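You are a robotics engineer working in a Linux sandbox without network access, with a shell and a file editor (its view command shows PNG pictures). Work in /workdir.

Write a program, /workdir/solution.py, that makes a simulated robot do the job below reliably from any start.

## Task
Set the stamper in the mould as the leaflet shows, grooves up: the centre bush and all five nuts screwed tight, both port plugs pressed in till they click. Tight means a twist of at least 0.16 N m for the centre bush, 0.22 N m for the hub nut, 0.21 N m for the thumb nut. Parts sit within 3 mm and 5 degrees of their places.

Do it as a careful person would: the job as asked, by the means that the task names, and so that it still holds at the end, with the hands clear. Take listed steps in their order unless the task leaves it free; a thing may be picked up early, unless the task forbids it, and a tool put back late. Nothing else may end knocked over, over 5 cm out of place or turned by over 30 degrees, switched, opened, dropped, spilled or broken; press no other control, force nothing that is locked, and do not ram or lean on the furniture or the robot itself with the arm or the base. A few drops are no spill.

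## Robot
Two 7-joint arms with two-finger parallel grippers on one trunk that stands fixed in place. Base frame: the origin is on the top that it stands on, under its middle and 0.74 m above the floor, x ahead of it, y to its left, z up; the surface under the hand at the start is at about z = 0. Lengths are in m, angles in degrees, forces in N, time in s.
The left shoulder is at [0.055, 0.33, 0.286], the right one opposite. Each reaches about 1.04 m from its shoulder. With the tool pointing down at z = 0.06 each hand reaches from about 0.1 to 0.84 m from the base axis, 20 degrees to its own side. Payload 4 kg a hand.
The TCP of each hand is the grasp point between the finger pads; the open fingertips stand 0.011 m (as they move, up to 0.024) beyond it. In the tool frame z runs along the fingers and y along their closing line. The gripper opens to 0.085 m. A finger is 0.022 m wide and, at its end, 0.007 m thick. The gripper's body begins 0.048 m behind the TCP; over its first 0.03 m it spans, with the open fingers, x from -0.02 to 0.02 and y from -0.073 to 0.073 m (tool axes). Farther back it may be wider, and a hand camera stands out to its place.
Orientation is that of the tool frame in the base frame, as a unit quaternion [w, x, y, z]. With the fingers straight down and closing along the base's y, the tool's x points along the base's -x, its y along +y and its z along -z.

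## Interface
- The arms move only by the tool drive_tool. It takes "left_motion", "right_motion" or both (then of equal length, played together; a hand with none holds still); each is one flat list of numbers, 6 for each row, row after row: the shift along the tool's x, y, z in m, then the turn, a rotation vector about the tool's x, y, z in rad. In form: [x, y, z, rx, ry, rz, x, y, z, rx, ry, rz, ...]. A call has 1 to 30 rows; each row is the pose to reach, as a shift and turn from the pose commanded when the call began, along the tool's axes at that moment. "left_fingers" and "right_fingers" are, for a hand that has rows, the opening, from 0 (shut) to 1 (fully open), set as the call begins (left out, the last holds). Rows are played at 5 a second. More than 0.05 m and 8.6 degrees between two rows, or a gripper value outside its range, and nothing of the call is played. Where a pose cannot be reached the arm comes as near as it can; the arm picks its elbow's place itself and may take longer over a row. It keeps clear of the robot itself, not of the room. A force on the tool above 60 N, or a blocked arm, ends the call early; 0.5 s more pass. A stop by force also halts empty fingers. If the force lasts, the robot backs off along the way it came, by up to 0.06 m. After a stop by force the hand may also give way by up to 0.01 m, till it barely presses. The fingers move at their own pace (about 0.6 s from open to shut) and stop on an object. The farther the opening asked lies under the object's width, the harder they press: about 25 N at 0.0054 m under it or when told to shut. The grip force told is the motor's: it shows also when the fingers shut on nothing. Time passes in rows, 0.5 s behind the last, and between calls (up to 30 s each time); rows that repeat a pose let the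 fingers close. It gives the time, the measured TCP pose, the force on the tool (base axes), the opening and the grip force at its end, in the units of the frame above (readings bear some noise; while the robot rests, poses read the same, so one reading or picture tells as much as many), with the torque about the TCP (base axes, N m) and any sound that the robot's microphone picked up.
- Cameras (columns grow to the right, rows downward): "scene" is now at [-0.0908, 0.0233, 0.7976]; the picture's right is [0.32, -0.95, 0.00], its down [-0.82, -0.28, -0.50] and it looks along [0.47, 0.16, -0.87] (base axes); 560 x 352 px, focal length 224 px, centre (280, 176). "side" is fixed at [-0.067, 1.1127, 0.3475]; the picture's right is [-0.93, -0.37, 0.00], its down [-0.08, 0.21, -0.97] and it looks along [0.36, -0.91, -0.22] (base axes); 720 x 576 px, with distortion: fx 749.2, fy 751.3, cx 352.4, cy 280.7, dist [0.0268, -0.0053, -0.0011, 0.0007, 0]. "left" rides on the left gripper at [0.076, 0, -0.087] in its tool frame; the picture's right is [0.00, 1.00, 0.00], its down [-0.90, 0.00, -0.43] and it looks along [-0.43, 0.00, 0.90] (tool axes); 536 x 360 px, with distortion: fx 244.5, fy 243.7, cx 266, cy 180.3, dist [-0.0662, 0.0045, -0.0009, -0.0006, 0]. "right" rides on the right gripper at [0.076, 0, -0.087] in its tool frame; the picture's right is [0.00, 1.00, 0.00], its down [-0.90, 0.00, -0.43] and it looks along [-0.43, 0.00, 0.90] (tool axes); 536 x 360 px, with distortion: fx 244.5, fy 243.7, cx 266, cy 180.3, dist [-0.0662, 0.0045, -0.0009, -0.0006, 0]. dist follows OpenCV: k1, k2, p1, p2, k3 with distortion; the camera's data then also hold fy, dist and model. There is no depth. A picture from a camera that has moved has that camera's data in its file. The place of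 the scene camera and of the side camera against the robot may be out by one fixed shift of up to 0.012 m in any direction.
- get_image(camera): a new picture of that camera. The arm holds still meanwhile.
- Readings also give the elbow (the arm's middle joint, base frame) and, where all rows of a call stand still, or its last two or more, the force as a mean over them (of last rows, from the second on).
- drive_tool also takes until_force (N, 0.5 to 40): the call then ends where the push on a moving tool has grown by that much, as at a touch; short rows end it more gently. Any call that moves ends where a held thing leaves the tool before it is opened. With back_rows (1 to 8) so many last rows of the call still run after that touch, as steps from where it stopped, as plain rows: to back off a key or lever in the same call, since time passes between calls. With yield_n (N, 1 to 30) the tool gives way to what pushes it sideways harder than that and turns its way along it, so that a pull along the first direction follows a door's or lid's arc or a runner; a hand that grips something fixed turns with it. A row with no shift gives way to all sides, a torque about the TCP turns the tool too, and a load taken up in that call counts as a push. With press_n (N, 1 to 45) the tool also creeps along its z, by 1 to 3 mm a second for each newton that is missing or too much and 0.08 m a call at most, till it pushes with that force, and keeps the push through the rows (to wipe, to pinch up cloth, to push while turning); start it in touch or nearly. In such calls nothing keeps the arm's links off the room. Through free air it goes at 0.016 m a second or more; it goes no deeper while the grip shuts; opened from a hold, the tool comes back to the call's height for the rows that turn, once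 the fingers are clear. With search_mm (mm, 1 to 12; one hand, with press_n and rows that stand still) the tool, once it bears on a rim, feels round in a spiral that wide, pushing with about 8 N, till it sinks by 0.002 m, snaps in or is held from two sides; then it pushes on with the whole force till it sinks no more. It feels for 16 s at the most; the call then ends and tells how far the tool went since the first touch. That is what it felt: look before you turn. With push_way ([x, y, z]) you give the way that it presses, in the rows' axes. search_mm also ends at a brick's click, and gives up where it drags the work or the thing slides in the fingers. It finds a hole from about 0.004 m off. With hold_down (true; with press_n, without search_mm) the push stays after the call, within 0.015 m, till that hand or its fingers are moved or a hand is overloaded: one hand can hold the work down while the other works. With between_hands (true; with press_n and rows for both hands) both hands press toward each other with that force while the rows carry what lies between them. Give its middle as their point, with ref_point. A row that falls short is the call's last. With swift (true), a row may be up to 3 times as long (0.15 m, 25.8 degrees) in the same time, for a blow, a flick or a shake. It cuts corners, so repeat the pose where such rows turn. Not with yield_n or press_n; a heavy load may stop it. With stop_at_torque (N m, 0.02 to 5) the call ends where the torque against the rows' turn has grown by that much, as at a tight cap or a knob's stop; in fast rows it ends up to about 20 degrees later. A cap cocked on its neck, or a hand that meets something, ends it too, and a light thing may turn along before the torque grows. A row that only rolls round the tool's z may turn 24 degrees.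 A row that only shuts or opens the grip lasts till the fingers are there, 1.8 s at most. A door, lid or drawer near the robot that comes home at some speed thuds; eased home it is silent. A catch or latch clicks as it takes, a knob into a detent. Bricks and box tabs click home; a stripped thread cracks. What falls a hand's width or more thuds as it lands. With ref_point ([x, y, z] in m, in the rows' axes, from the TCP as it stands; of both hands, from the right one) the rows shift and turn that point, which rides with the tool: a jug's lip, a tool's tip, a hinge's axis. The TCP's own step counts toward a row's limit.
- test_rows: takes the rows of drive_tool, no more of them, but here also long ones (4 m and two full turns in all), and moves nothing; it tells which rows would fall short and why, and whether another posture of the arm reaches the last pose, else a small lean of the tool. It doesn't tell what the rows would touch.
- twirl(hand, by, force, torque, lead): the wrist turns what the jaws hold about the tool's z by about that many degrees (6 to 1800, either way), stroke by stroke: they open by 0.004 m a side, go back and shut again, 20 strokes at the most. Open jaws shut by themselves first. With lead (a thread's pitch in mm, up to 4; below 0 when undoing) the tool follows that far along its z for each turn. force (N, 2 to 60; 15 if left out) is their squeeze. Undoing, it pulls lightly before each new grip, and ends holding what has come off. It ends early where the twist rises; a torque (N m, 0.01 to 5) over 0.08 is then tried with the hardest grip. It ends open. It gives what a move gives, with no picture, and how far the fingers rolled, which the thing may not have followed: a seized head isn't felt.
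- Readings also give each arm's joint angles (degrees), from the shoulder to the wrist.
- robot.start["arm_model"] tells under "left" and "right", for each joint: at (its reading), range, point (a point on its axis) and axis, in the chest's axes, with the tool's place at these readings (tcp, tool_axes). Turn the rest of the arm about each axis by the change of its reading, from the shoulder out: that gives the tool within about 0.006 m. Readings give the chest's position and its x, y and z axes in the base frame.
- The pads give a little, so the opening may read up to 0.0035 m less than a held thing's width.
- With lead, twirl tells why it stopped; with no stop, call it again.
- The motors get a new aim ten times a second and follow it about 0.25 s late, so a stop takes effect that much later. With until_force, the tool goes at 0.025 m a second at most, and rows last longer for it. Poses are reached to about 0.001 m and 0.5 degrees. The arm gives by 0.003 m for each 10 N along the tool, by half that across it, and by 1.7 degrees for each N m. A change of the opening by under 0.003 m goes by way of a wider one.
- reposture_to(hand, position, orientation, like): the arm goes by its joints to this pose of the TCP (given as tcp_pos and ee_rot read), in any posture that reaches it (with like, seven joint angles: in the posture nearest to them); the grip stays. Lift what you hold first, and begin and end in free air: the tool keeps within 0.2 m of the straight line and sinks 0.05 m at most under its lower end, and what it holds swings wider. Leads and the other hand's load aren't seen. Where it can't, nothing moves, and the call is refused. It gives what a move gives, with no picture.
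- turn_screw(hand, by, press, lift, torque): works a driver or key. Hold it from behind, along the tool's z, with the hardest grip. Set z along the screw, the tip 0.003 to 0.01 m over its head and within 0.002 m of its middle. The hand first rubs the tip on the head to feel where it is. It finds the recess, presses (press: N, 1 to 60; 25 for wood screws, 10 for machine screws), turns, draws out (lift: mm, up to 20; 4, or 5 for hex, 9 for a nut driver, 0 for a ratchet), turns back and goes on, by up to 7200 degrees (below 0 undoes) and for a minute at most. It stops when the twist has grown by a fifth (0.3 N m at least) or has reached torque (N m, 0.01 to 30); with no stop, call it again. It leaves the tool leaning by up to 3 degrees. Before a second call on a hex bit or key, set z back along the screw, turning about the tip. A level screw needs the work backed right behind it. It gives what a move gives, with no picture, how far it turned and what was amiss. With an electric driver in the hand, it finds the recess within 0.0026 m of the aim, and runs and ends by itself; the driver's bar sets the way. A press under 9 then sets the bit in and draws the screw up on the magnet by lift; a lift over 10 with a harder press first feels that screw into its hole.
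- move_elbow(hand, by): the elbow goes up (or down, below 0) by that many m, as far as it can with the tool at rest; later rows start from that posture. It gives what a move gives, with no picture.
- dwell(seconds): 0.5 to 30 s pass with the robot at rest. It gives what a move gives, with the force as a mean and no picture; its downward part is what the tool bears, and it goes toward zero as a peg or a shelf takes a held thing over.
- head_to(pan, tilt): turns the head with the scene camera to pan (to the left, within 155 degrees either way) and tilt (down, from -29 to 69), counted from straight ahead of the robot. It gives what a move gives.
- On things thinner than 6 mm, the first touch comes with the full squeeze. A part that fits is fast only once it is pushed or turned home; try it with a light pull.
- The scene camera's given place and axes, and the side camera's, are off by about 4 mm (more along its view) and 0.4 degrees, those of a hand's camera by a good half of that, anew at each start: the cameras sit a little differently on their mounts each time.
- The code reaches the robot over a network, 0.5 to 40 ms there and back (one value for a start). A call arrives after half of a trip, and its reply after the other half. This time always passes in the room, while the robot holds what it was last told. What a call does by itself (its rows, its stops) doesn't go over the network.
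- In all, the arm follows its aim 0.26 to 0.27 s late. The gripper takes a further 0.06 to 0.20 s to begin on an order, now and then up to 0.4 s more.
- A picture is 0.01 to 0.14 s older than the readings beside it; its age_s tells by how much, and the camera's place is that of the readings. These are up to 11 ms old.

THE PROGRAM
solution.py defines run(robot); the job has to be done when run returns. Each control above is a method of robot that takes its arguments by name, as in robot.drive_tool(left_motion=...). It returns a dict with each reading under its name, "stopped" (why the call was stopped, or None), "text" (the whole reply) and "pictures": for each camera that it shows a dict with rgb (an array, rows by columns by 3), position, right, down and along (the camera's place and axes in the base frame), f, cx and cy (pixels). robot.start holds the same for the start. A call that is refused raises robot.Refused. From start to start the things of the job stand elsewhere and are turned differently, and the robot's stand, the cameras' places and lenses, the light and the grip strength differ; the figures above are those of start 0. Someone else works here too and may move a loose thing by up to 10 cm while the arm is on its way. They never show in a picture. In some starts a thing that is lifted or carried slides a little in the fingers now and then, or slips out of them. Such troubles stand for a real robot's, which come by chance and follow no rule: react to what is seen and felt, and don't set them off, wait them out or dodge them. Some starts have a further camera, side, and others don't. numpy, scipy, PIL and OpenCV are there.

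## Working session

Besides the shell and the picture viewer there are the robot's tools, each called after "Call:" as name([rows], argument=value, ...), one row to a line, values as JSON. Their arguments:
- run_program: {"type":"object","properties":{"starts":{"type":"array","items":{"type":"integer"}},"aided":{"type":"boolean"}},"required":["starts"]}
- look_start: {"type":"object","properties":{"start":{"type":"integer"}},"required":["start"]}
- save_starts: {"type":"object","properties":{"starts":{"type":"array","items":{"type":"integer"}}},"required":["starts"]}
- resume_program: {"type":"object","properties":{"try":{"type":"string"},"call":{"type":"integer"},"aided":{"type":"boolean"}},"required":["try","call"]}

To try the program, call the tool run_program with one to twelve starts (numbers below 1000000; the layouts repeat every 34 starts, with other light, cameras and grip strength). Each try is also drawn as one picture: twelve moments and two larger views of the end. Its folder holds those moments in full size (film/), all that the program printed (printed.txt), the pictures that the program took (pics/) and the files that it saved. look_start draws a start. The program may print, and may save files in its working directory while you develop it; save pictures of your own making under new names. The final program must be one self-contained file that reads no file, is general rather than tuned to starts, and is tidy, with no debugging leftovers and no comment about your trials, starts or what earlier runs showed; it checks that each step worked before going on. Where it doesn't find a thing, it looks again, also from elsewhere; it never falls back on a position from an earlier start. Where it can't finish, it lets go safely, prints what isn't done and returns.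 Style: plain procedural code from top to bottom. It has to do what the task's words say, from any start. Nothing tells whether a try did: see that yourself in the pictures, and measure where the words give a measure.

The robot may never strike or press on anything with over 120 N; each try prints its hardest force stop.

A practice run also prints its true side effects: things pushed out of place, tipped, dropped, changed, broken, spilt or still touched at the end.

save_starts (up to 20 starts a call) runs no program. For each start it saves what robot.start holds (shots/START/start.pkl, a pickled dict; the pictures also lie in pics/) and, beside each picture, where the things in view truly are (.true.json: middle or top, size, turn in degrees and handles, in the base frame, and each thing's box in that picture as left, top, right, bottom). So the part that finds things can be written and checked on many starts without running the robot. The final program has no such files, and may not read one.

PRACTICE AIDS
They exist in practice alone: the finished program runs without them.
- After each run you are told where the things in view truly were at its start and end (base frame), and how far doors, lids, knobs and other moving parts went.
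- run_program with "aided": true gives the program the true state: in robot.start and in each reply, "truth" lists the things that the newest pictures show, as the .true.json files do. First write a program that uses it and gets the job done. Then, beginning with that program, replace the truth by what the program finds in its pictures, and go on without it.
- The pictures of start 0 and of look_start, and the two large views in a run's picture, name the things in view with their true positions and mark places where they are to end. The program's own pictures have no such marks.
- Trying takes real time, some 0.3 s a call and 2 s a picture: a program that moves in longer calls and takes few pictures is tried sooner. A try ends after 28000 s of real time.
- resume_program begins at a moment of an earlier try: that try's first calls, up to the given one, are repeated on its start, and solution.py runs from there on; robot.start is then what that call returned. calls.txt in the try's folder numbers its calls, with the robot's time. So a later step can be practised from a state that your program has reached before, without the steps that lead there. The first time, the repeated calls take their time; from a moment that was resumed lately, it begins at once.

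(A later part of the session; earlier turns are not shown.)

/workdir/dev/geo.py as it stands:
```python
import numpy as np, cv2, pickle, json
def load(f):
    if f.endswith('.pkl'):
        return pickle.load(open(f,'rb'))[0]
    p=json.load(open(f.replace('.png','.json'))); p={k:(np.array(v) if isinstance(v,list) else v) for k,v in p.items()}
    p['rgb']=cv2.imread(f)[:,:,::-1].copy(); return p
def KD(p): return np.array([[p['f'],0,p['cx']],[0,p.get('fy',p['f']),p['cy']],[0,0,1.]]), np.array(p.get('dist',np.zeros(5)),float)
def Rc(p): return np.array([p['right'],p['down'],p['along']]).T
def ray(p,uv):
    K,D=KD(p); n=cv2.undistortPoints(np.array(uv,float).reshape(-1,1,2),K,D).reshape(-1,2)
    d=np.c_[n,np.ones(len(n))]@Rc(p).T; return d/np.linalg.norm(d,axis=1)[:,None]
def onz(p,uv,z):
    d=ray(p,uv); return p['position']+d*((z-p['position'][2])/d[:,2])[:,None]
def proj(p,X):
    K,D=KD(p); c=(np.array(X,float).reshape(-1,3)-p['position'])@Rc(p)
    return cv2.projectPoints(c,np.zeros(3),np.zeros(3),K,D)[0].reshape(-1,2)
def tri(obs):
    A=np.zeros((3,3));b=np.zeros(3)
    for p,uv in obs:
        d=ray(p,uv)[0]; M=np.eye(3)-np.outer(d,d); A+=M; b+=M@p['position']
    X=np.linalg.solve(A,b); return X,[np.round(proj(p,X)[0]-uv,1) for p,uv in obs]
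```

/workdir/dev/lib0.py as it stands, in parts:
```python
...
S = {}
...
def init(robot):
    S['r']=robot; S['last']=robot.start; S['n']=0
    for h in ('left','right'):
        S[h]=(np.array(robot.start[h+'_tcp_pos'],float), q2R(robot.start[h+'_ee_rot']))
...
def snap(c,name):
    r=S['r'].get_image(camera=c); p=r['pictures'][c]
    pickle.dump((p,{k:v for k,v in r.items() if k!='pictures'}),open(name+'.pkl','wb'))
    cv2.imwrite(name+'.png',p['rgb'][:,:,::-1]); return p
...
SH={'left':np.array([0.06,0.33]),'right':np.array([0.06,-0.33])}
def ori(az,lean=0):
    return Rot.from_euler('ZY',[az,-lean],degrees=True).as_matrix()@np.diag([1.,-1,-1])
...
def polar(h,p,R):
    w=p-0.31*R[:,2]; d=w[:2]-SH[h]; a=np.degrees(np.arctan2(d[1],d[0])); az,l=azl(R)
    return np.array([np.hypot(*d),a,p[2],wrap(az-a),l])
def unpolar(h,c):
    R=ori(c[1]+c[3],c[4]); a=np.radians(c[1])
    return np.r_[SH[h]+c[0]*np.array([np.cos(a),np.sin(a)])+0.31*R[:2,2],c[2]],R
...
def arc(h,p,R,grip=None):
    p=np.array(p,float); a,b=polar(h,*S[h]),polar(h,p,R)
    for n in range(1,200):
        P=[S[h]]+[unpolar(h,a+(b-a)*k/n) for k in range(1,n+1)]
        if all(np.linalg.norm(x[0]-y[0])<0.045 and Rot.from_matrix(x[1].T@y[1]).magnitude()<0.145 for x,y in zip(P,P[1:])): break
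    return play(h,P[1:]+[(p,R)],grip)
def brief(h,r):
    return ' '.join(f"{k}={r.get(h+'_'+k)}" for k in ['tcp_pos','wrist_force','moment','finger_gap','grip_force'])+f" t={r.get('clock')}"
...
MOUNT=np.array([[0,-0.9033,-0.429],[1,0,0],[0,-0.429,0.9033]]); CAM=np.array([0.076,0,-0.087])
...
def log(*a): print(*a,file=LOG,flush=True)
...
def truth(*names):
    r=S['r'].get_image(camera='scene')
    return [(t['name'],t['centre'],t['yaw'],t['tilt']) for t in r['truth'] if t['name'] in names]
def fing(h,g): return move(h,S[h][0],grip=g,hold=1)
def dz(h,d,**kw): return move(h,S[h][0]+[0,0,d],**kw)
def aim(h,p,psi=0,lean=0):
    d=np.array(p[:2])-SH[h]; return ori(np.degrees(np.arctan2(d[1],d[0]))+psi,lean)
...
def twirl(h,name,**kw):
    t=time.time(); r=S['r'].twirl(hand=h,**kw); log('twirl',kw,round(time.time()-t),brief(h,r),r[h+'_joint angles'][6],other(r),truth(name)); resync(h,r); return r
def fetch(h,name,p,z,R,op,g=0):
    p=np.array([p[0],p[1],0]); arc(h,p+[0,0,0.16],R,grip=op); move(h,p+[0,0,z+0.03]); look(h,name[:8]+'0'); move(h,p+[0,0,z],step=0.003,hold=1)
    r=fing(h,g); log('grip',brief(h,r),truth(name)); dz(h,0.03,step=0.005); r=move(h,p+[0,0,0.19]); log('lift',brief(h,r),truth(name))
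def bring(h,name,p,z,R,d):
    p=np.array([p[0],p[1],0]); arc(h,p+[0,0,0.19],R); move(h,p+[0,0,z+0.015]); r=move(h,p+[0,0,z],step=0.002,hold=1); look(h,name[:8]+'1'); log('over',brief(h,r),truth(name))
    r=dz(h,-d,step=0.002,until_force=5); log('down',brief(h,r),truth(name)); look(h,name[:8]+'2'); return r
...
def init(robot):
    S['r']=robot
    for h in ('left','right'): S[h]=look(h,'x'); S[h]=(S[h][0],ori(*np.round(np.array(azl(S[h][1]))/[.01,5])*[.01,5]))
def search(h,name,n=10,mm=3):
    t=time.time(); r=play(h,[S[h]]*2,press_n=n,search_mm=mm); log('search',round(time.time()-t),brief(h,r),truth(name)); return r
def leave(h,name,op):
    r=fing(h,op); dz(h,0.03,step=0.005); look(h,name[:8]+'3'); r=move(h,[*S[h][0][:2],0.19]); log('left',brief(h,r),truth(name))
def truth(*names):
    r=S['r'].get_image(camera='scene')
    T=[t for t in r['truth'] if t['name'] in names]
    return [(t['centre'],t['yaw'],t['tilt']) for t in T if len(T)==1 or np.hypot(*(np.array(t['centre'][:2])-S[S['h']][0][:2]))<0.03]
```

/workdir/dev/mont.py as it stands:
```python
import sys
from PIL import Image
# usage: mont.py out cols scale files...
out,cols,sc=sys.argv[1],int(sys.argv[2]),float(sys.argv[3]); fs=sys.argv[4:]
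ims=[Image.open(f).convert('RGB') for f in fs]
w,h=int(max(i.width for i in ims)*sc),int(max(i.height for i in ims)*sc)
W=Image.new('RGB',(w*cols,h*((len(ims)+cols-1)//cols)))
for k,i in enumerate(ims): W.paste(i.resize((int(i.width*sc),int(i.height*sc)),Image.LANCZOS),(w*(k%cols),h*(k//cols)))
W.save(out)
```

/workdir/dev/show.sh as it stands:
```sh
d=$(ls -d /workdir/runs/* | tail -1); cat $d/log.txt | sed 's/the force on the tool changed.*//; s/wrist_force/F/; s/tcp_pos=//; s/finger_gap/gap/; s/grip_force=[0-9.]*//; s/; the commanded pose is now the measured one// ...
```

```bash
cd /workdir; sh dev/show.sh; d=$(ls -d runs/* | tail -1); tail -1 $d/calls.txt
```

```text
left [0.3599, 0.0301, 0.1904] F=[-0.2, -0.3, 0.0] M[0.03, -0.01, 0.03] gap=0.03  t=328.4 [([0.359, 0.03, 0.066], -15.0, 0)]
   ! ['right hand out of reach, approached as far as the arm can: row 7 (row 7: the arm would meet the other arm; short by 0.004 m and 0.0 degrees)']
   ! ["right hand out of reach, approached as far as the arm can: row 1 (row 1: the arm would meet the robot's body; short by 0.004 m and 0.0 degrees)"]
grip [0.1794, 0.2919, 0.0652] F=[-0.4, 0.0, 0.2] M[-0.02, 0.04, -0.01] gap=0.0182  t=350.0 [([0.179, 0.292, 0.042], 81.0, 1)]
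   ! ['right hand out of reach, approached as far as the arm can: row 3 (row 3: the arm would meet the other arm; short by 0.021 m and 0.0 degrees)']
lift [0.1783, 0.2949, 0.1714] F=[-0.3, -0.5, 0.0] M[0.03, -0.03, 0.03] gap=0.0182  t=352.9 [([0.178, 0.295, 0.148], 81.0, 1)]
over [0.4438, 0.1075, 0.1227] F=[-0.6, -0.6, -0.2] M[0.02, 0.01, -0.01] gap=0.0182  t=358.5 [([0.444, 0.108, 0.1], 45.0, 1)]
   ! ["stopped in row 5 (right hand): 
down [0.4442, 0.1075, 0.1214] F=[-0.7, 0.2, 0.3] M[0.0, 0.02, -0.01] gap=0.0182  t=360.0 [([0.445, 0.108, 0.098], 45.0, 1)]
   ! ['the right went: [-0.0038, 0.0033, -0.0546]', 'stopped in row 2 (right hand): SANK']
search 17 [0.4406, 0.1111, 0.0667] F=[-0.5, -0.4, 0.1] M[0.01, 0.02, 0.03] gap=0.0182  t=369.4 [([0.441, 0.112, 0.044], 45.0, 0)]
left [0.4383, 0.1087, 0.1898] F=[0.2, -0.7, -0.1] M[0.03, 0.0, 0.01] gap=0.0239  t=373.4 [([0.442, 0.112, 0.044], 45.0, 0)]
   ! ['right hand out of reach, approached as far as the arm can: row 9 (row 9: the arm would meet the other arm; short by 0.019 m and 2.0 degrees)']
   ! ['right hand out of reach, approached as far as the arm can: row 1 (row 1: the arm would meet the other arm; short by 0.029 m and 0.0 degrees)']
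   ! ["right hand out of reach, approached as far as the arm can: row 2 (row 2: the arm would meet the robot's body; short by 0.004 m and 0.0 degrees)"]
grip [0.1862, 0.3377, 0.0664] F=[0.7, 0.3, 0.3] M[-0.03, -0.03, 0.02] gap=0.0178  t=385.5 [([0.187, 0.342, 0.042], 81.0, 0)]
   ! ['right hand out of reach, approached as far as the arm can: row 1 (row 1: the arm would meet the other arm; short by 0.013 m and 0.0 degrees)']
lift [0.1871, 0.337, 0.1127] F=[-0.4, 0.0, -0.4] M[0.03, 0.01, -0.04] gap=0.0178  t=387.9 [([0.188, 0.341, 0.088], 81.0, 0)]
over [0.2763, 0.1156, 0.1272] F=[-0.4, -0.1, -0.1] M[0.0, -0.02, -0.03] gap=0.0176  t=393.3 [([0.273, 0.118, 0.103], 146.0, 1)]
   ! ["stopped in row 5 (right hand): 
down [0.2764, 0.1157, 0.1232] F=[-0.1, -0.5, 0.2] M[-0.01, -0.02, 0.05] gap=0.0176  t=394.8 [([0.273, 0.119, 0.098], 146.0, 1)]
   ! ['the right went: [0.0038, -0.0071, -0.0548]', 'stopped in row 2 (right hand): SANK']
search 20 [0.2795, 0.1089, 0.068] F=[-0.5, -0.6, 1.5] M[-0.02, 0.08, 0.0] gap=0.017  t=405.6 [([0.277, 0.112, 0.044], 156.0, 2)]
left [0.2804, 0.111, 0.1892] F=[0.1, 0.9, -0.3] M[0.01, 0.01, -0.01] gap=0.0242  t=410.3 [([0.277, 0.112, 0.044], 156.0, 0)]
grip [0.1946, 0.3909, 0.0637] F=[0.0, 0.0, 0.0] M[0.02, 0.03, -0.03] gap=0.0181  t=419.3 [([0.195, 0.391, 0.042], 81.0, 0)]
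   ! ['right hand out of reach, approached as far as the arm can: row 3 (row 3: the arm would meet the other arm; short by 0.022 m and 0.0 degrees)']
lift [0.1913, 0.3915, 0.1664] F=[-0.3, 0.1, -0.6] M[-0.02, -0.01, 0.01] gap=0.0181  t=423.9 [([0.191, 0.392, 0.144], 81.0, 0)]
over [0.4449, -0.0548, 0.1282] F=[0.5, 0.1, 0.4] M[0.0, 0.04, 0.02] gap=0.0181  t=430.5 [([0.445, -0.054, 0.106], 135.0, 0)]
   ! ["stopped in row 7 (right hand): 
down [0.4453, -0.0543, 0.1202] F=[0.7, 0.0, 0.6] M[0.01, -0.03, 0.03] gap=0.0181  t=432.4 [([0.445, -0.054, 0.098], 135.0, 0)]
   ! ['the right went: [-0.0046, 0.002, -0.04]', 'stopped in row 2 (right hand): SANK']
search 16 [0.4407, -0.0518, 0.0804] F=[0.1, -1.0, 0.4] M[0.0, -0.01, -0.02] gap=0.0181  t=440.0 [([0.441, -0.052, 0.058], 135.0, 1)]
left [0.4405, -0.051, 0.19] F=[0.0, -0.3, 0.0] M[-0.02, 0.0, -0.01] gap=0.0239  t=444.3 [([0.441, -0.053, 0.044], 135.0, 0)]
grip [0.1998, 0.4421, 0.0645] F=[0.0, -0.4, 2.7] M[-0.01, -0.13, -0.01] gap=0.0178  t=452.8 [([0.2, 0.441, 0.042], 76.0, 0)]
   ! ['right hand out of reach, approached as far as the arm can: row 3 (row 3: the arm would meet the other arm; short by 0.005 m and 0.0 degrees)']
lift [0.2022, 0.443, 0.1849] F=[-0.7, 0.0, -0.9] M[0.0, -0.06, -0.02] gap=0.0178  t=455.6 [([0.202, 0.442, 0.162], 76.0, 0)]
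over [0.2742, -0.0551, 0.1255] F=[-0.1, -0.9, -0.1] M[-0.03, -0.03, -0.01] gap=0.0172  t=463.0 [([0.274, -0.056, 0.103], 29.0, 1)]
   ! ["stopped in row 4 (right hand): 
down [0.2745, -0.0558, 0.1211] F=[0.2, -0.6, -0.4] M[-0.01, -0.01, -0.04] gap=0.0172  t=464.4 [([0.274, -0.057, 0.098], 29.0, 1)]
   ! ['the right went: [0.0047, 0.0047, -0.0414]', 'stopped in row 2 (right hand): SANK']
search 30 [0.2792, -0.0505, 0.0793] F=[-0.7, -1.4, 0.5] M[0.01, 0.01, 0.01] gap=0.0168  t=476.4 [([0.277, -0.052, 0.057], 27.0, 1)]
left [0.2781, -0.0494, 0.1898] F=[0.1, 0.6, -0.1] M[0.01, -0.02, -0.03] gap=0.0241  t=480.6 [([0.277, -0.052, 0.044], 14.0, 0)]
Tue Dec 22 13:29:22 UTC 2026
216 480.6 s get_image
```

```bash
cd /workdir
cat dev/lib0.py > solution.py; cat >> solution.py <<'E'
def run(robot):
    init(robot); arc('left',[0.0,0.75,0.3],ori(100))
    h=S['h']='right'; n='clamp ring'; s=0.082
    o=np.array([-0.097,0,0]); p=np.array([0.433,-0.243,0])
    fetch(h,n,p+o,0.040,ori(0),0.045); snap('side','s0'); r=bring(h,n,M+o,0.102,ori(0),0.04)
    if S[h][0][2]>0.08: search(h,n)
    snap('side','s1'); leave(h,n,0.03); snap('side','s2')
    arc(h,[0.0,-0.75,0.3],ori(-100))
    h=S['h']='left'; n='thumb nut'; p=[0.186,-0.18]; q=M+[s,s,0]
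    fetch(h,n,p,0.051,ori(-95),0.042); bring(h,n,q,0.115,aim(h,q),0.04); search(h,n); fing(h,0.04)
    for k in range(5):
        r=twirl(h,n,by=1500,force=15,torque=0.35,lead=1.5)
        if r['stopped']: break
    leave(h,n,0.045)
    n='guide pillar'; p=[0.259,0.482]; q=M+[0.085,0.135,0]
    fetch(h,n,p,0.095,aim(h,p,0,-10),0.04); r=bring(h,n,q,0.122,ori(45,-10),0.04); search(h,n); leave(h,n,0.04)
    arc('left',[0.0,0.75,0.3],ori(100))
    h=S['h']='right'; n='red port plug'; p=[0.414,-0.421]; q=M+[-0.045,0.135,0]
    fetch(h,n,p,0.038,aim(h,p),0.045); r=bring(h,n,q,0.072,ori(135),0.03)
    for k in range(14):
        r=dz(h,-0.0012,hold=2); log(k,brief(h,r),truth(n))
        if r[h+'_wrist_force'][2]>40: break
    leave(h,n,0.035)
E
```

```text
(no output)
```

Call:
resume_program(try="012_start1", call=216, aided=true)

```text
start 1: the program ran to its end; ended at 875 s after 137 calls; force stops 1, the hardest at 60 N; side effects: none; picture: runs/013_start1/film.png
truly, at the start (base frame, m): guide pillar middle [0.259, 0.482, 0.053], turned 81.0 degrees; guide pillar middle [0.249, 0.423, 0.053], turned 81.0 degrees; nickel stamper middle [0.421, 0.343, 0.051], turned 87.0 degrees; centre pin middle [0.239, 0.364, 0.042], turned 81.0 degrees; clamp ring middle [0.433, -0.243, 0.031], turned -90.0 degrees; spacer sleeve middle [0.201, 0.441, 0.042], turned 81.0 degrees; spacer sleeve middle [0.193, 0.391, 0.042], turned 81.0 degrees; spacer sleeve middle [0.185, 0.342, 0.042], turned 81.0 degrees; spacer sleeve middle [0.177, 0.293, 0.042], turned 81.0 degrees; centre bush middle [0.236, 0.283, 0.053], turned -11.0 degrees; hub nut middle [0.233, -0.234, 0.033], turned 85.0 degrees; thumb nut middle [0.186, -0.18, 0.034], turned 85.0 degrees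; thumb nut middle [0.181, -0.23, 0.034], turned 85.0 degrees; thumb nut middle [0.177, -0.279, 0.034], turned 85.0 degrees; thumb nut middle [0.173, -0.329, 0.034], turned 85.0 degrees; red port plug middle [0.414, -0.421, 0.017], turned -57.0 degrees
truly, at the end (base frame, m): guide pillar middle [0.215, 0.517, 0.053], turned 107.0 degrees; guide pillar middle [0.321, -0.037, 0.104], turned 49.0 degrees; nickel stamper middle [0.359, 0.03, 0.065], turned 39.0 degrees; centre pin middle [0.359, 0.03, 0.066], turned -15.0 degrees; clamp ring middle [0.434, -0.245, 0.031], turned -90.0 degrees; spacer sleeve middle [0.163, 0.47, 0.042], turned 89.0 degrees; spacer sleeve middle [0.163, 0.42, 0.042], turned 96.0 degrees; spacer sleeve middle [0.278, 0.112, 0.044], turned 137.0 degrees; spacer sleeve middle [0.442, 0.112, 0.044], turned 45.0 degrees; centre bush middle [0.359, 0.03, 0.055], turned 27.0 degrees; hub nut middle [0.359, 0.03, 0.078], turned 28.0 degrees; thumb nut middle [0.441, 0.112, 0.079], turned 120.0 degrees; thumb nut middle [0.181, -0.23, 0.034], turned 85.0 degrees; thumb nut middle [0.177, -0.279, 0.034], turned 85.0 degrees; thumb nut middle [0.173, -0.329, 0.034], turned 85.0 degrees; red port plug middle [0.296, 0.18, 0.039], turned 64.0 degrees
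```

```bash
cd /workdir; sh dev/show.sh; d=$(ls -d runs/* | tail -1); tail -1 $d/calls.txt;  python3 dev/mont.py /tmp/m.png 3 1 $d/clamp*[12].png $d/thumb*1.png $d/guide*1.png $d/red*[13].png
```

```text
   ! ['stops so far: 1']
   ! ['stops so far: 1']
   ! ['stops so far: 1']
   ! ['stops so far: 1']
   ! ['stops so far: 2, the hardest at 60 N', 'stopped in row 1 (right hand): the force on the tool passed its limit at 60 N (the readings are from after the stop)']
grip [0.3346, -0.2402, 0.0618] F=[0.0, 0.7, 1.2] M[0.01, -0.04, -0.02] gap=0.0  t=515.1 [([0.434, -0.245, 0.031], -90.0, 0)]
   ! ['stops so far: 2, the hardest at 60 N']
   ! ['stops so far: 2, the hardest at 60 N']
lift [0.3358, -0.2416, 0.1907] F=[0.1, 0.2, -1.3] M[0.01, 0.02, 0.0] gap=0.0  t=517.9 [([0.434, -0.245, 0.031], -90.0, 0)]
   ! ['stops so far: 2, the hardest at 60 N']
   ! ['stops so far: 2, the hardest at 60 N']
   ! ['stops so far: 2, the hardest at 60 N']
over [0.2631, 0.0294, 0.1024] F=[0.1, -0.1, 0.1] M[0.01, -0.01, 0.0] gap=0.0  t=524.0 [([0.434, -0.245, 0.031], -90.0, 0)]
   ! ['stops so far: 2, the hardest at 60 N', "stopped in row 11 (right hand): 
down [0.2632, 0.0286, 0.0832] F=[-0.8, -0.8, 1.3] M[0.0, 0.0, -0.02] gap=0.0  t=526.7 [([0.434, -0.245, 0.031], -90.0, 0)]
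   ! ['the right went: [0.0039, 0.0017, 0.0]', 'stops so far: 2, the hardest at 60 N']
search 58 [0.2672, 0.0307, 0.083] F=[-2.6, 2.3, 5.5] M[0.05, 0.04, 0.0] gap=0.0  t=543.7 [([0.434, -0.245, 0.031], -90.0, 0)]
   ! ['stops so far: 2, the hardest at 60 N']
   ! ['stops so far: 2, the hardest at 60 N']
   ! ['stops so far: 2, the hardest at 60 N']
left [0.2691, 0.0289, 0.1879] F=[0.3, -0.3, -0.9] M[0.0, 0.02, -0.02] gap=0.0303  t=548.4 [([0.434, -0.245, 0.031], -90.0, 0)]
   ! ['stops so far: 2, the hardest at 60 N']
   ! ['stops so far: 2, the hardest at 60 N']
   ! ['stops so far: 2, the hardest at 60 N']
   ! ['stops so far: 2, the hardest at 60 N']
   ! ['stops so far: 2, the hardest at 60 N']
grip [0.1847, -0.1808, 0.0518] F=[1.2, -0.6, 0.9] M[-0.02, -0.02, 0.01] gap=0.0277  t=568.8 [([0.185, -0.181, 0.034], 86.0, 0)]
   ! ['stops so far: 2, the hardest at 60 N']
   ! ['stops so far: 2, the hardest at 60 N']
lift [0.1869, -0.178, 0.1868] F=[0.4, 0.1, -1.0] M[-0.01, 0.01, 0.01] gap=0.0277  t=572.5 [([0.187, -0.178, 0.169], 86.0, 0)]
   ! ['stops so far: 2, the hardest at 60 N']
   ! ['stops so far: 2, the hardest at 60 N']
   ! ['stops so far: 2, the hardest at 60 N']
over [0.4422, 0.1112, 0.1161] F=[-0.5, 0.4, -1.3] M[0.0, -0.01, 0.01] gap=0.0277  t=579.2 [([0.442, 0.111, 0.098], 118.0, 0)]
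   ! ['stops so far: 2, the hardest at 60 N', "stopped in row 7 (left hand): 
down [0.4412, 0.1119, 0.1042] F=[0.0, 0.2, 0.2] M[0.02, 0.02, -0.01] gap=0.0277  t=581.2 [([0.441, 0.112, 0.087], 120.0, 0)]
   ! ['the left went: [0.0002, -0.0001, -0.0013]', 'stops so far: 2, the hardest at 60 N']
search 31 [0.4417, 0.1117, 0.1029] F=[1.0, -0.1, 7.3] M[0.23, 0.12, -0.14] gap=0.0263  t=598.4 [([0.441, 0.112, 0.087], 122.0, 0)]
   ! ['stops so far: 2, the hardest at 60 N']
twirl {'by': 1500, 'force': 15, 'torque': 0.35, 'lead': 1.5} 92 [0.4412, 0.1118, 0.1004] F=[-0.5, 0.3, -0.2] M[-0.01, 0.03, 0.04] gap=0.0387  t=664.6 168.4 {'stopped': None, 'stops so far': '2, the hardest at 60 N', 'fingers rolled': 930.0, 'strokes': 6} [([0.441, 0.112, 0.083], -87.0, 0)]
twirl {'by': 1500, 'force': 15, 'torque': 0.35, 'lead': 1.5} 99 [0.4407, 0.1122, 0.0973] F=[0.2, 0.1, 0.3] M[-0.02, -0.03, 0.01] gap=0.0387  t=736.4 167.5 {'stopped': None, 'stops so far': '2, the hardest at 60 N', 'fingers rolled': 900.0, 'strokes': 6} [([0.441, 0.112, 0.08], 93.0, 0)]
twirl {'by': 1500, 'force': 15, 'torque': 0.35, 'lead': 1.5} 50 [0.4415, 0.1122, 0.0963] F=[-0.4, 0.3, 0.0] M[-0.03, 0.01, -0.01] gap=0.0387  t=775.9 107.9 {'stopped': 'the twist at the wrist rose to the torque asked for', 'stops so far': '2, the hardest at 60 N', 'fingers rolled': 329.0, 'strokes': 4} [([0.441, 0.112, 0.079], 120.0, 0)]
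   ! ['stops so far: 2, the hardest at 60 N']
   ! ['stops so far: 2, the hardest at 60 N']
   ! ['stops so far: 2, the hardest at 60 N']
left [0.4427, 0.1121, 0.1898] F=[0.2, 0.3, -0.3] M[-0.01, -0.02, -0.01] gap=0.0447  t=780.0 [([0.441, 0.112, 0.079], 120.0, 0)]
   ! ['stops so far: 2, the hardest at 60 N']
   ! ['stops so far: 2, the hardest at 60 N']
   ! ['stops so far: 2, the hardest at 60 N']
   ! ['stops so far: 2, the hardest at 60 N']
grip [0.2584, 0.4818, 0.0952] F=[-0.5, 0.3, -0.1] M[0.01, -0.04, -0.01] gap=0.0  t=790.7 []
   ! ['stops so far: 2, the hardest at 60 N']
   ! ['stops so far: 2, the hardest at 60 N']
lift [0.2581, 0.4801, 0.189] F=[0.4, 0.3, -0.5] M[0.01, 0.02, 0.01] gap=0.0  t=793.4 []
   ! ['stops so far: 2, the hardest at 60 N']
   ! ['stops so far: 2, the hardest at 60 N']
   ! ['stops so far: 2, the hardest at 60 N']
over [0.4419, 0.1624, 0.1233] F=[0.8, 0.6, 0.6] M[-0.01, 0.0, -0.03] gap=0.0  t=799.5 []
   ! ['stops so far: 2, the hardest at 60 N']
down [0.4433, 0.1617, 0.0829] F=[0.0, 0.4, 0.3] M[0.02, 0.01, 0.01] gap=0.0  t=804.1 []
   ! ['the left went: [0.0033, 0.0017, -0.0004]', 'stops so far: 2, the hardest at 60 N']
search 18 [0.4428, 0.16, 0.0521] F=[-4.3, 3.7, 9.8] M[0.07, 0.09, 0.02] gap=0.0  t=823.1 []
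   ! ['stops so far: 2, the hardest at 60 N']
   ! ['stops so far: 2, the hardest at 60 N']
   ! ['stops so far: 2, the hardest at 60 N']
left [0.4473, 0.1553, 0.19] F=[0.2, -0.3, -0.6] M[0.0, 0.0, 0.0] gap=0.0399  t=827.5 []
   ! ['stops so far: 2, the hardest at 60 N']
   ! ['stops so far: 2, the hardest at 60 N']
   ! ['stops so far: 2, the hardest at 60 N']
   ! ['stops so far: 2, the hardest at 60 N']
   ! ['stops so far: 2, the hardest at 60 N']
grip [0.4168, -0.4207, 0.0375] F=[0.5, 0.4, 0.0] M[-0.01, -0.01, 0.01] gap=0.0217  t=841.1 [([0.414, -0.42, 0.018], -58.0, 2)]
   ! ['stops so far: 2, the hardest at 60 N']
   ! ['stops so far: 2, the hardest at 60 N']
lift [0.4138, -0.4192, 0.1908] F=[0.3, -0.3, 0.0] M[0.02, -0.04, 0.01] gap=0.0217  t=844.4 [([0.411, -0.419, 0.171], -58.0, 2)]
   ! ['stops so far: 2, the hardest at 60 N']
   ! ['stops so far: 2, the hardest at 60 N']
   ! ['stops so far: 2, the hardest at 60 N']
over [0.3142, 0.1669, 0.0694] F=[0.6, 0.3, -0.2] M[0.0, 0.0, -0.03] gap=0.0217  t=852.2 [([0.316, 0.165, 0.05], 91.0, 2)]
   ! ['stops so far: 2, the hardest at 60 N', "stopped in row 5 (right hand): 
down [0.3144, 0.1665, 0.0639] F=[-0.4, 0.7, 1.1] M[-0.01, 0.0, -0.01] gap=0.0217  t=853.8 [([0.317, 0.164, 0.045], 91.0, 2)]
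   ! ['stops so far: 2, the hardest at 60 N']
0 [0.3142, 0.1656, 0.0639] F=[-0.2, 1.7, 3.4] M[-0.01, -0.01, -0.04] gap=0.0217  t=854.9 [([0.316, 0.164, 0.045], 91.0, 2)]
   ! ['stops so far: 2, the hardest at 60 N']
1 [0.3143, 0.1656, 0.0638] F=[0.3, -0.2, 4.4] M[0.01, -0.01, 0.02] gap=0.0217  t=856.1 [([0.317, 0.164, 0.045], 91.0, 2)]
   ! ['stops so far: 2, the hardest at 60 N']
2 [0.3144, 0.1656, 0.0638] F=[-0.7, 0.2, 4.2] M[0.0, -0.04, 0.01] gap=0.0217  t=857.2 [([0.317, 0.164, 0.045], 91.0, 2)]
   ! ['stops so far: 2, the hardest at 60 N']
3 [0.3145, 0.1659, 0.0637] F=[-1.3, -0.7, 8.6] M[-0.03, -0.02, 0.0] gap=0.0217  t=858.3 [([0.317, 0.164, 0.045], 91.0, 2)]
   ! ['stops so far: 2, the hardest at 60 N']
4 [0.3147, 0.1664, 0.0638] F=[-1.0, -0.5, 9.7] M[-0.06, -0.03, 0.0] gap=0.0217  t=859.5 [([0.317, 0.164, 0.045], 91.0, 2)]
   ! ['stops so far: 2, the hardest at 60 N']
5 [0.3149, 0.1665, 0.0638] F=[0.0, -0.8, 12.5] M[-0.04, -0.03, 0.0] gap=0.0217  t=860.6 [([0.317, 0.165, 0.045], 91.0, 2)]
   ! ['stops so far: 2, the hardest at 60 N']
6 [0.3148, 0.1667, 0.0637] F=[-0.9, -0.3, 13.7] M[-0.07, -0.11, 0.0] gap=0.0217  t=861.8 [([0.317, 0.165, 0.045], 91.0, 2)]
   ! ['stops so far: 2, the hardest at 60 N']
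7 [0.3147, 0.1669, 0.0637] F=[0.3, -1.6, 14.8] M[-0.1, -0.05, -0.02] gap=0.0217  t=862.9 [([0.317, 0.165, 0.045], 91.0, 2)]
   ! ['stops so far: 2, the hardest at 60 N']
8 [0.3147, 0.1674, 0.0636] F=[-1.3, -1.6, 17.4] M[-0.05, -0.07, 0.01] gap=0.0217  t=864.0 [([0.317, 0.165, 0.045], 91.0, 2)]
   ! ['stops so far: 2, the hardest at 60 N']
9 [0.3146, 0.1675, 0.0636] F=[0.0, -0.7, 18.9] M[-0.03, -0.12, 0.01] gap=0.0217  t=865.2 [([0.317, 0.165, 0.045], 91.0, 2)]
   ! ['stops so far: 2, the hardest at 60 N']
10 [0.315, 0.1678, 0.0636] F=[-1.0, -1.1, 20.7] M[-0.08, -0.01, -0.01] gap=0.0217  t=866.3 [([0.317, 0.166, 0.045], 91.0, 1)]
   ! ['stops so far: 2, the hardest at 60 N']
11 [0.3151, 0.1678, 0.0635] F=[-0.8, -1.8, 22.4] M[-0.1, -0.12, 0.01] gap=0.0217  t=867.5 [([0.317, 0.166, 0.045], 91.0, 1)]
   ! ['stops so far: 2, the hardest at 60 N']
12 [0.3151, 0.1681, 0.0634] F=[-1.0, -2.0, 24.5] M[-0.08, -0.12, 0.01] gap=0.0217  t=868.6 [([0.317, 0.166, 0.044], 91.0, 1)]
   ! ['stops so far: 2, the hardest at 60 N']
13 [0.3152, 0.1683, 0.0634] F=[-0.5, -2.6, 27.0] M[-0.1, -0.13, -0.02] gap=0.0217  t=869.7 [([0.317, 0.166, 0.044], 91.0, 1)]
   ! ['stops so far: 2, the hardest at 60 N']
   ! ['stops so far: 2, the hardest at 60 N']
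   ! ['stops so far: 2, the hardest at 60 N']
left [0.3183, 0.1689, 0.1898] F=[0.1, 0.9, 0.3] M[0.02, 0.01, 0.01] gap=0.035  t=875.4 [([0.296, 0.18, 0.039], 64.0, 90)]
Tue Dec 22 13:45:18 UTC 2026
353 875.4 s get_image
```

View /tmp/m.png

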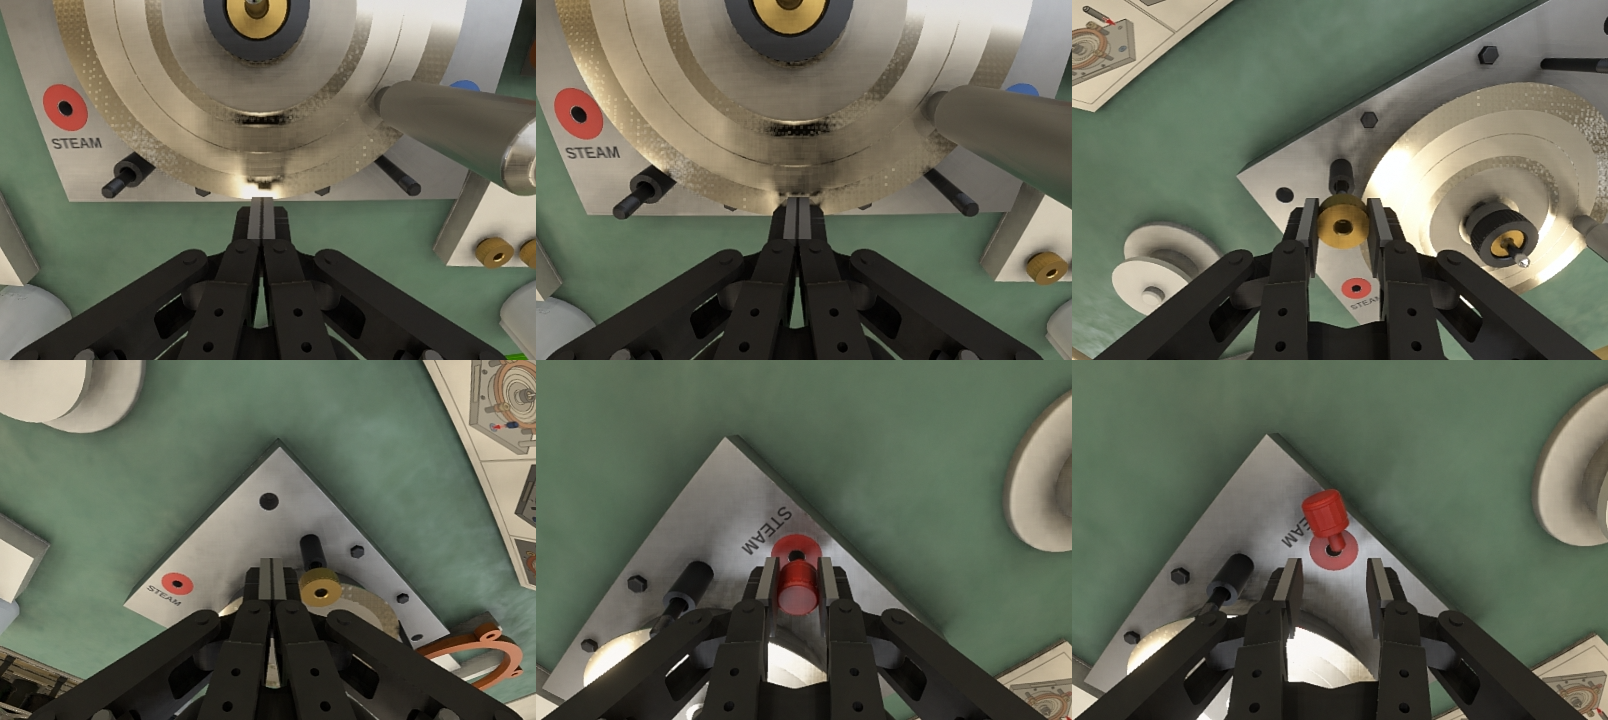

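```bash
cd /workdir
cat > /tmp/a.py <<'E'
import pickle,numpy as np,glob
from scipy.spatial.transform import Rotation as Rot
np.set_printoptions(precision=3,suppress=True)
def q2R(q): return Rot.from_quat([q[1],q[2],q[3],q[0]]).as_matrix()
for h in('left','right'):
    A=[]
    for i in range(34):
        s=pickle.load(open(f'shots/{i}/start.pkl','rb')); p=s['pictures'][h]; R=q2R(s[h+'_ee_rot'])
        C=R.T@np.array([p['right'],p['down'],p['along']]).T
        A.append([*(R.T@(p['position']-s[h+'_tcp_pos'])*1000),np.degrees(np.arcsin(-C[0,2])),np.degrees(C[0,0]),np.degrees(C[2,0]),p['f'],p['cx'],p['dist'][0]])
    print(np.mean(A,0),np.std(A,0))
E
python3 /tmp/a.py
cat >> dev/lib0.py <<'E'
def extra(r):
    return [l for l in r['text'].split('\n') if not l.startswith(('left_','right_','chest','head pan','clock','left joints','right joints','stops so'))]
E
cat dev/lib0.py > solution.py; cat >> solution.py <<'E'
def run(robot):
    t0=time.time(); init(robot)
    T0=robot.start['truth']; T={t['name']:t for t in T0}
    m=(np.array(T['nickel stamper']['centre'])+T['clamp ring']['centre'])/2; m[0]=0.37
    def park(h): return arc(h,*unpolar(h,np.array([0.5,150*(1 if h=='left' else -1),0.3,0,0])))
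    for h in SH: arc(h,*unpolar(h,np.array([0.42,100*(1 if h=='left' else -1),0.32,0,0])))
    snap('scene','scene')
    for h in SH:
        sg=1 if h=='left' else -1
        for k,(r_,a,psi) in enumerate([(0.45,55,0),(0.47,10,0),(0.5,-30,0)]):
            arc(h,*unpolar(h,np.array([r_,a*sg,0.28,psi,0]))); snap(h,f's{h}{k}')
        d=m[:2]-SH[h]; a=np.degrees(np.arctan2(d[1],d[0]))
        for k,psi in enumerate([-110,0,110]):
            R=ori(a+psi); c=polar(h,np.array([m[0],m[1],0.16])-0.01*R[:,0],R); c[0]=np.clip(c[0],0.27,0.68)
            arc(h,*unpolar(h,c)); snap(h,f'{h}{k}')
        park(h)
    snap('scene','scene1')
    def rel(h,i):
        r=robot.get_image(camera=h); p=r['pictures'][h]; R=Rot.from_matrix(np.array([p['right'],p['down'],p['along']]).T@MOUNT.T).as_matrix(); t=r['truth'][i]
        return (*[int(round(v)) for v in R.T@(t['centre']-(p['position']-R@CAM))*1000],t['tilt'])
    for i,z,op in[(2,0.0705,0.06),(0,0.095,0.04)]:
        now=robot.get_image(camera='scene')['truth']
        log('moved',[(a['name'],a['centre'],b['centre']) for a,b in zip(T0,now) if np.linalg.norm(np.subtract(a['centre'],b['centre']))>0.002])
        p=np.array(now[i]['centre']); n=now[i]['name']; h=S['h']='left'
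        d=np.linalg.norm(p[:2]-SH[h]); R=aim(h,p,0,-max(0,np.degrees(np.arcsin((0.275-d)/0.31))))
        arc(h,[p[0],p[1],0.25],R); fetch(h,n,p,z,R,op); L=[rel(h,i)]
        for k in range(3):
            arc(h,[0.42,0.12,0.17],R); L.append(rel(h,i)); arc(h,[p[0],p[1],0.17],R); L.append(rel(h,i))
        log(L); bring(h,n,p,z+0.025,R,0.027); leave(h,n,op)
    robot.head_to(pan=150,tilt=35); snap('scene','backl'); robot.head_to(pan=-150,tilt=35); snap('scene','backr')
    log('real',time.time()-t0)
E
```

```text
[ 75.591   0.018 -86.966  25.489   0.012  -0.004 244.5   266.     -0.066] [0.505 0.531 0.135 0.054 0.057 0.052 0.    0.    0.   ]
[ 75.616  -0.052 -86.797  25.495   0.018  -0.006 244.5   266.     -0.066] [0.524 0.506 0.195 0.045 0.063 0.058 0.    0.    0.   ]
```

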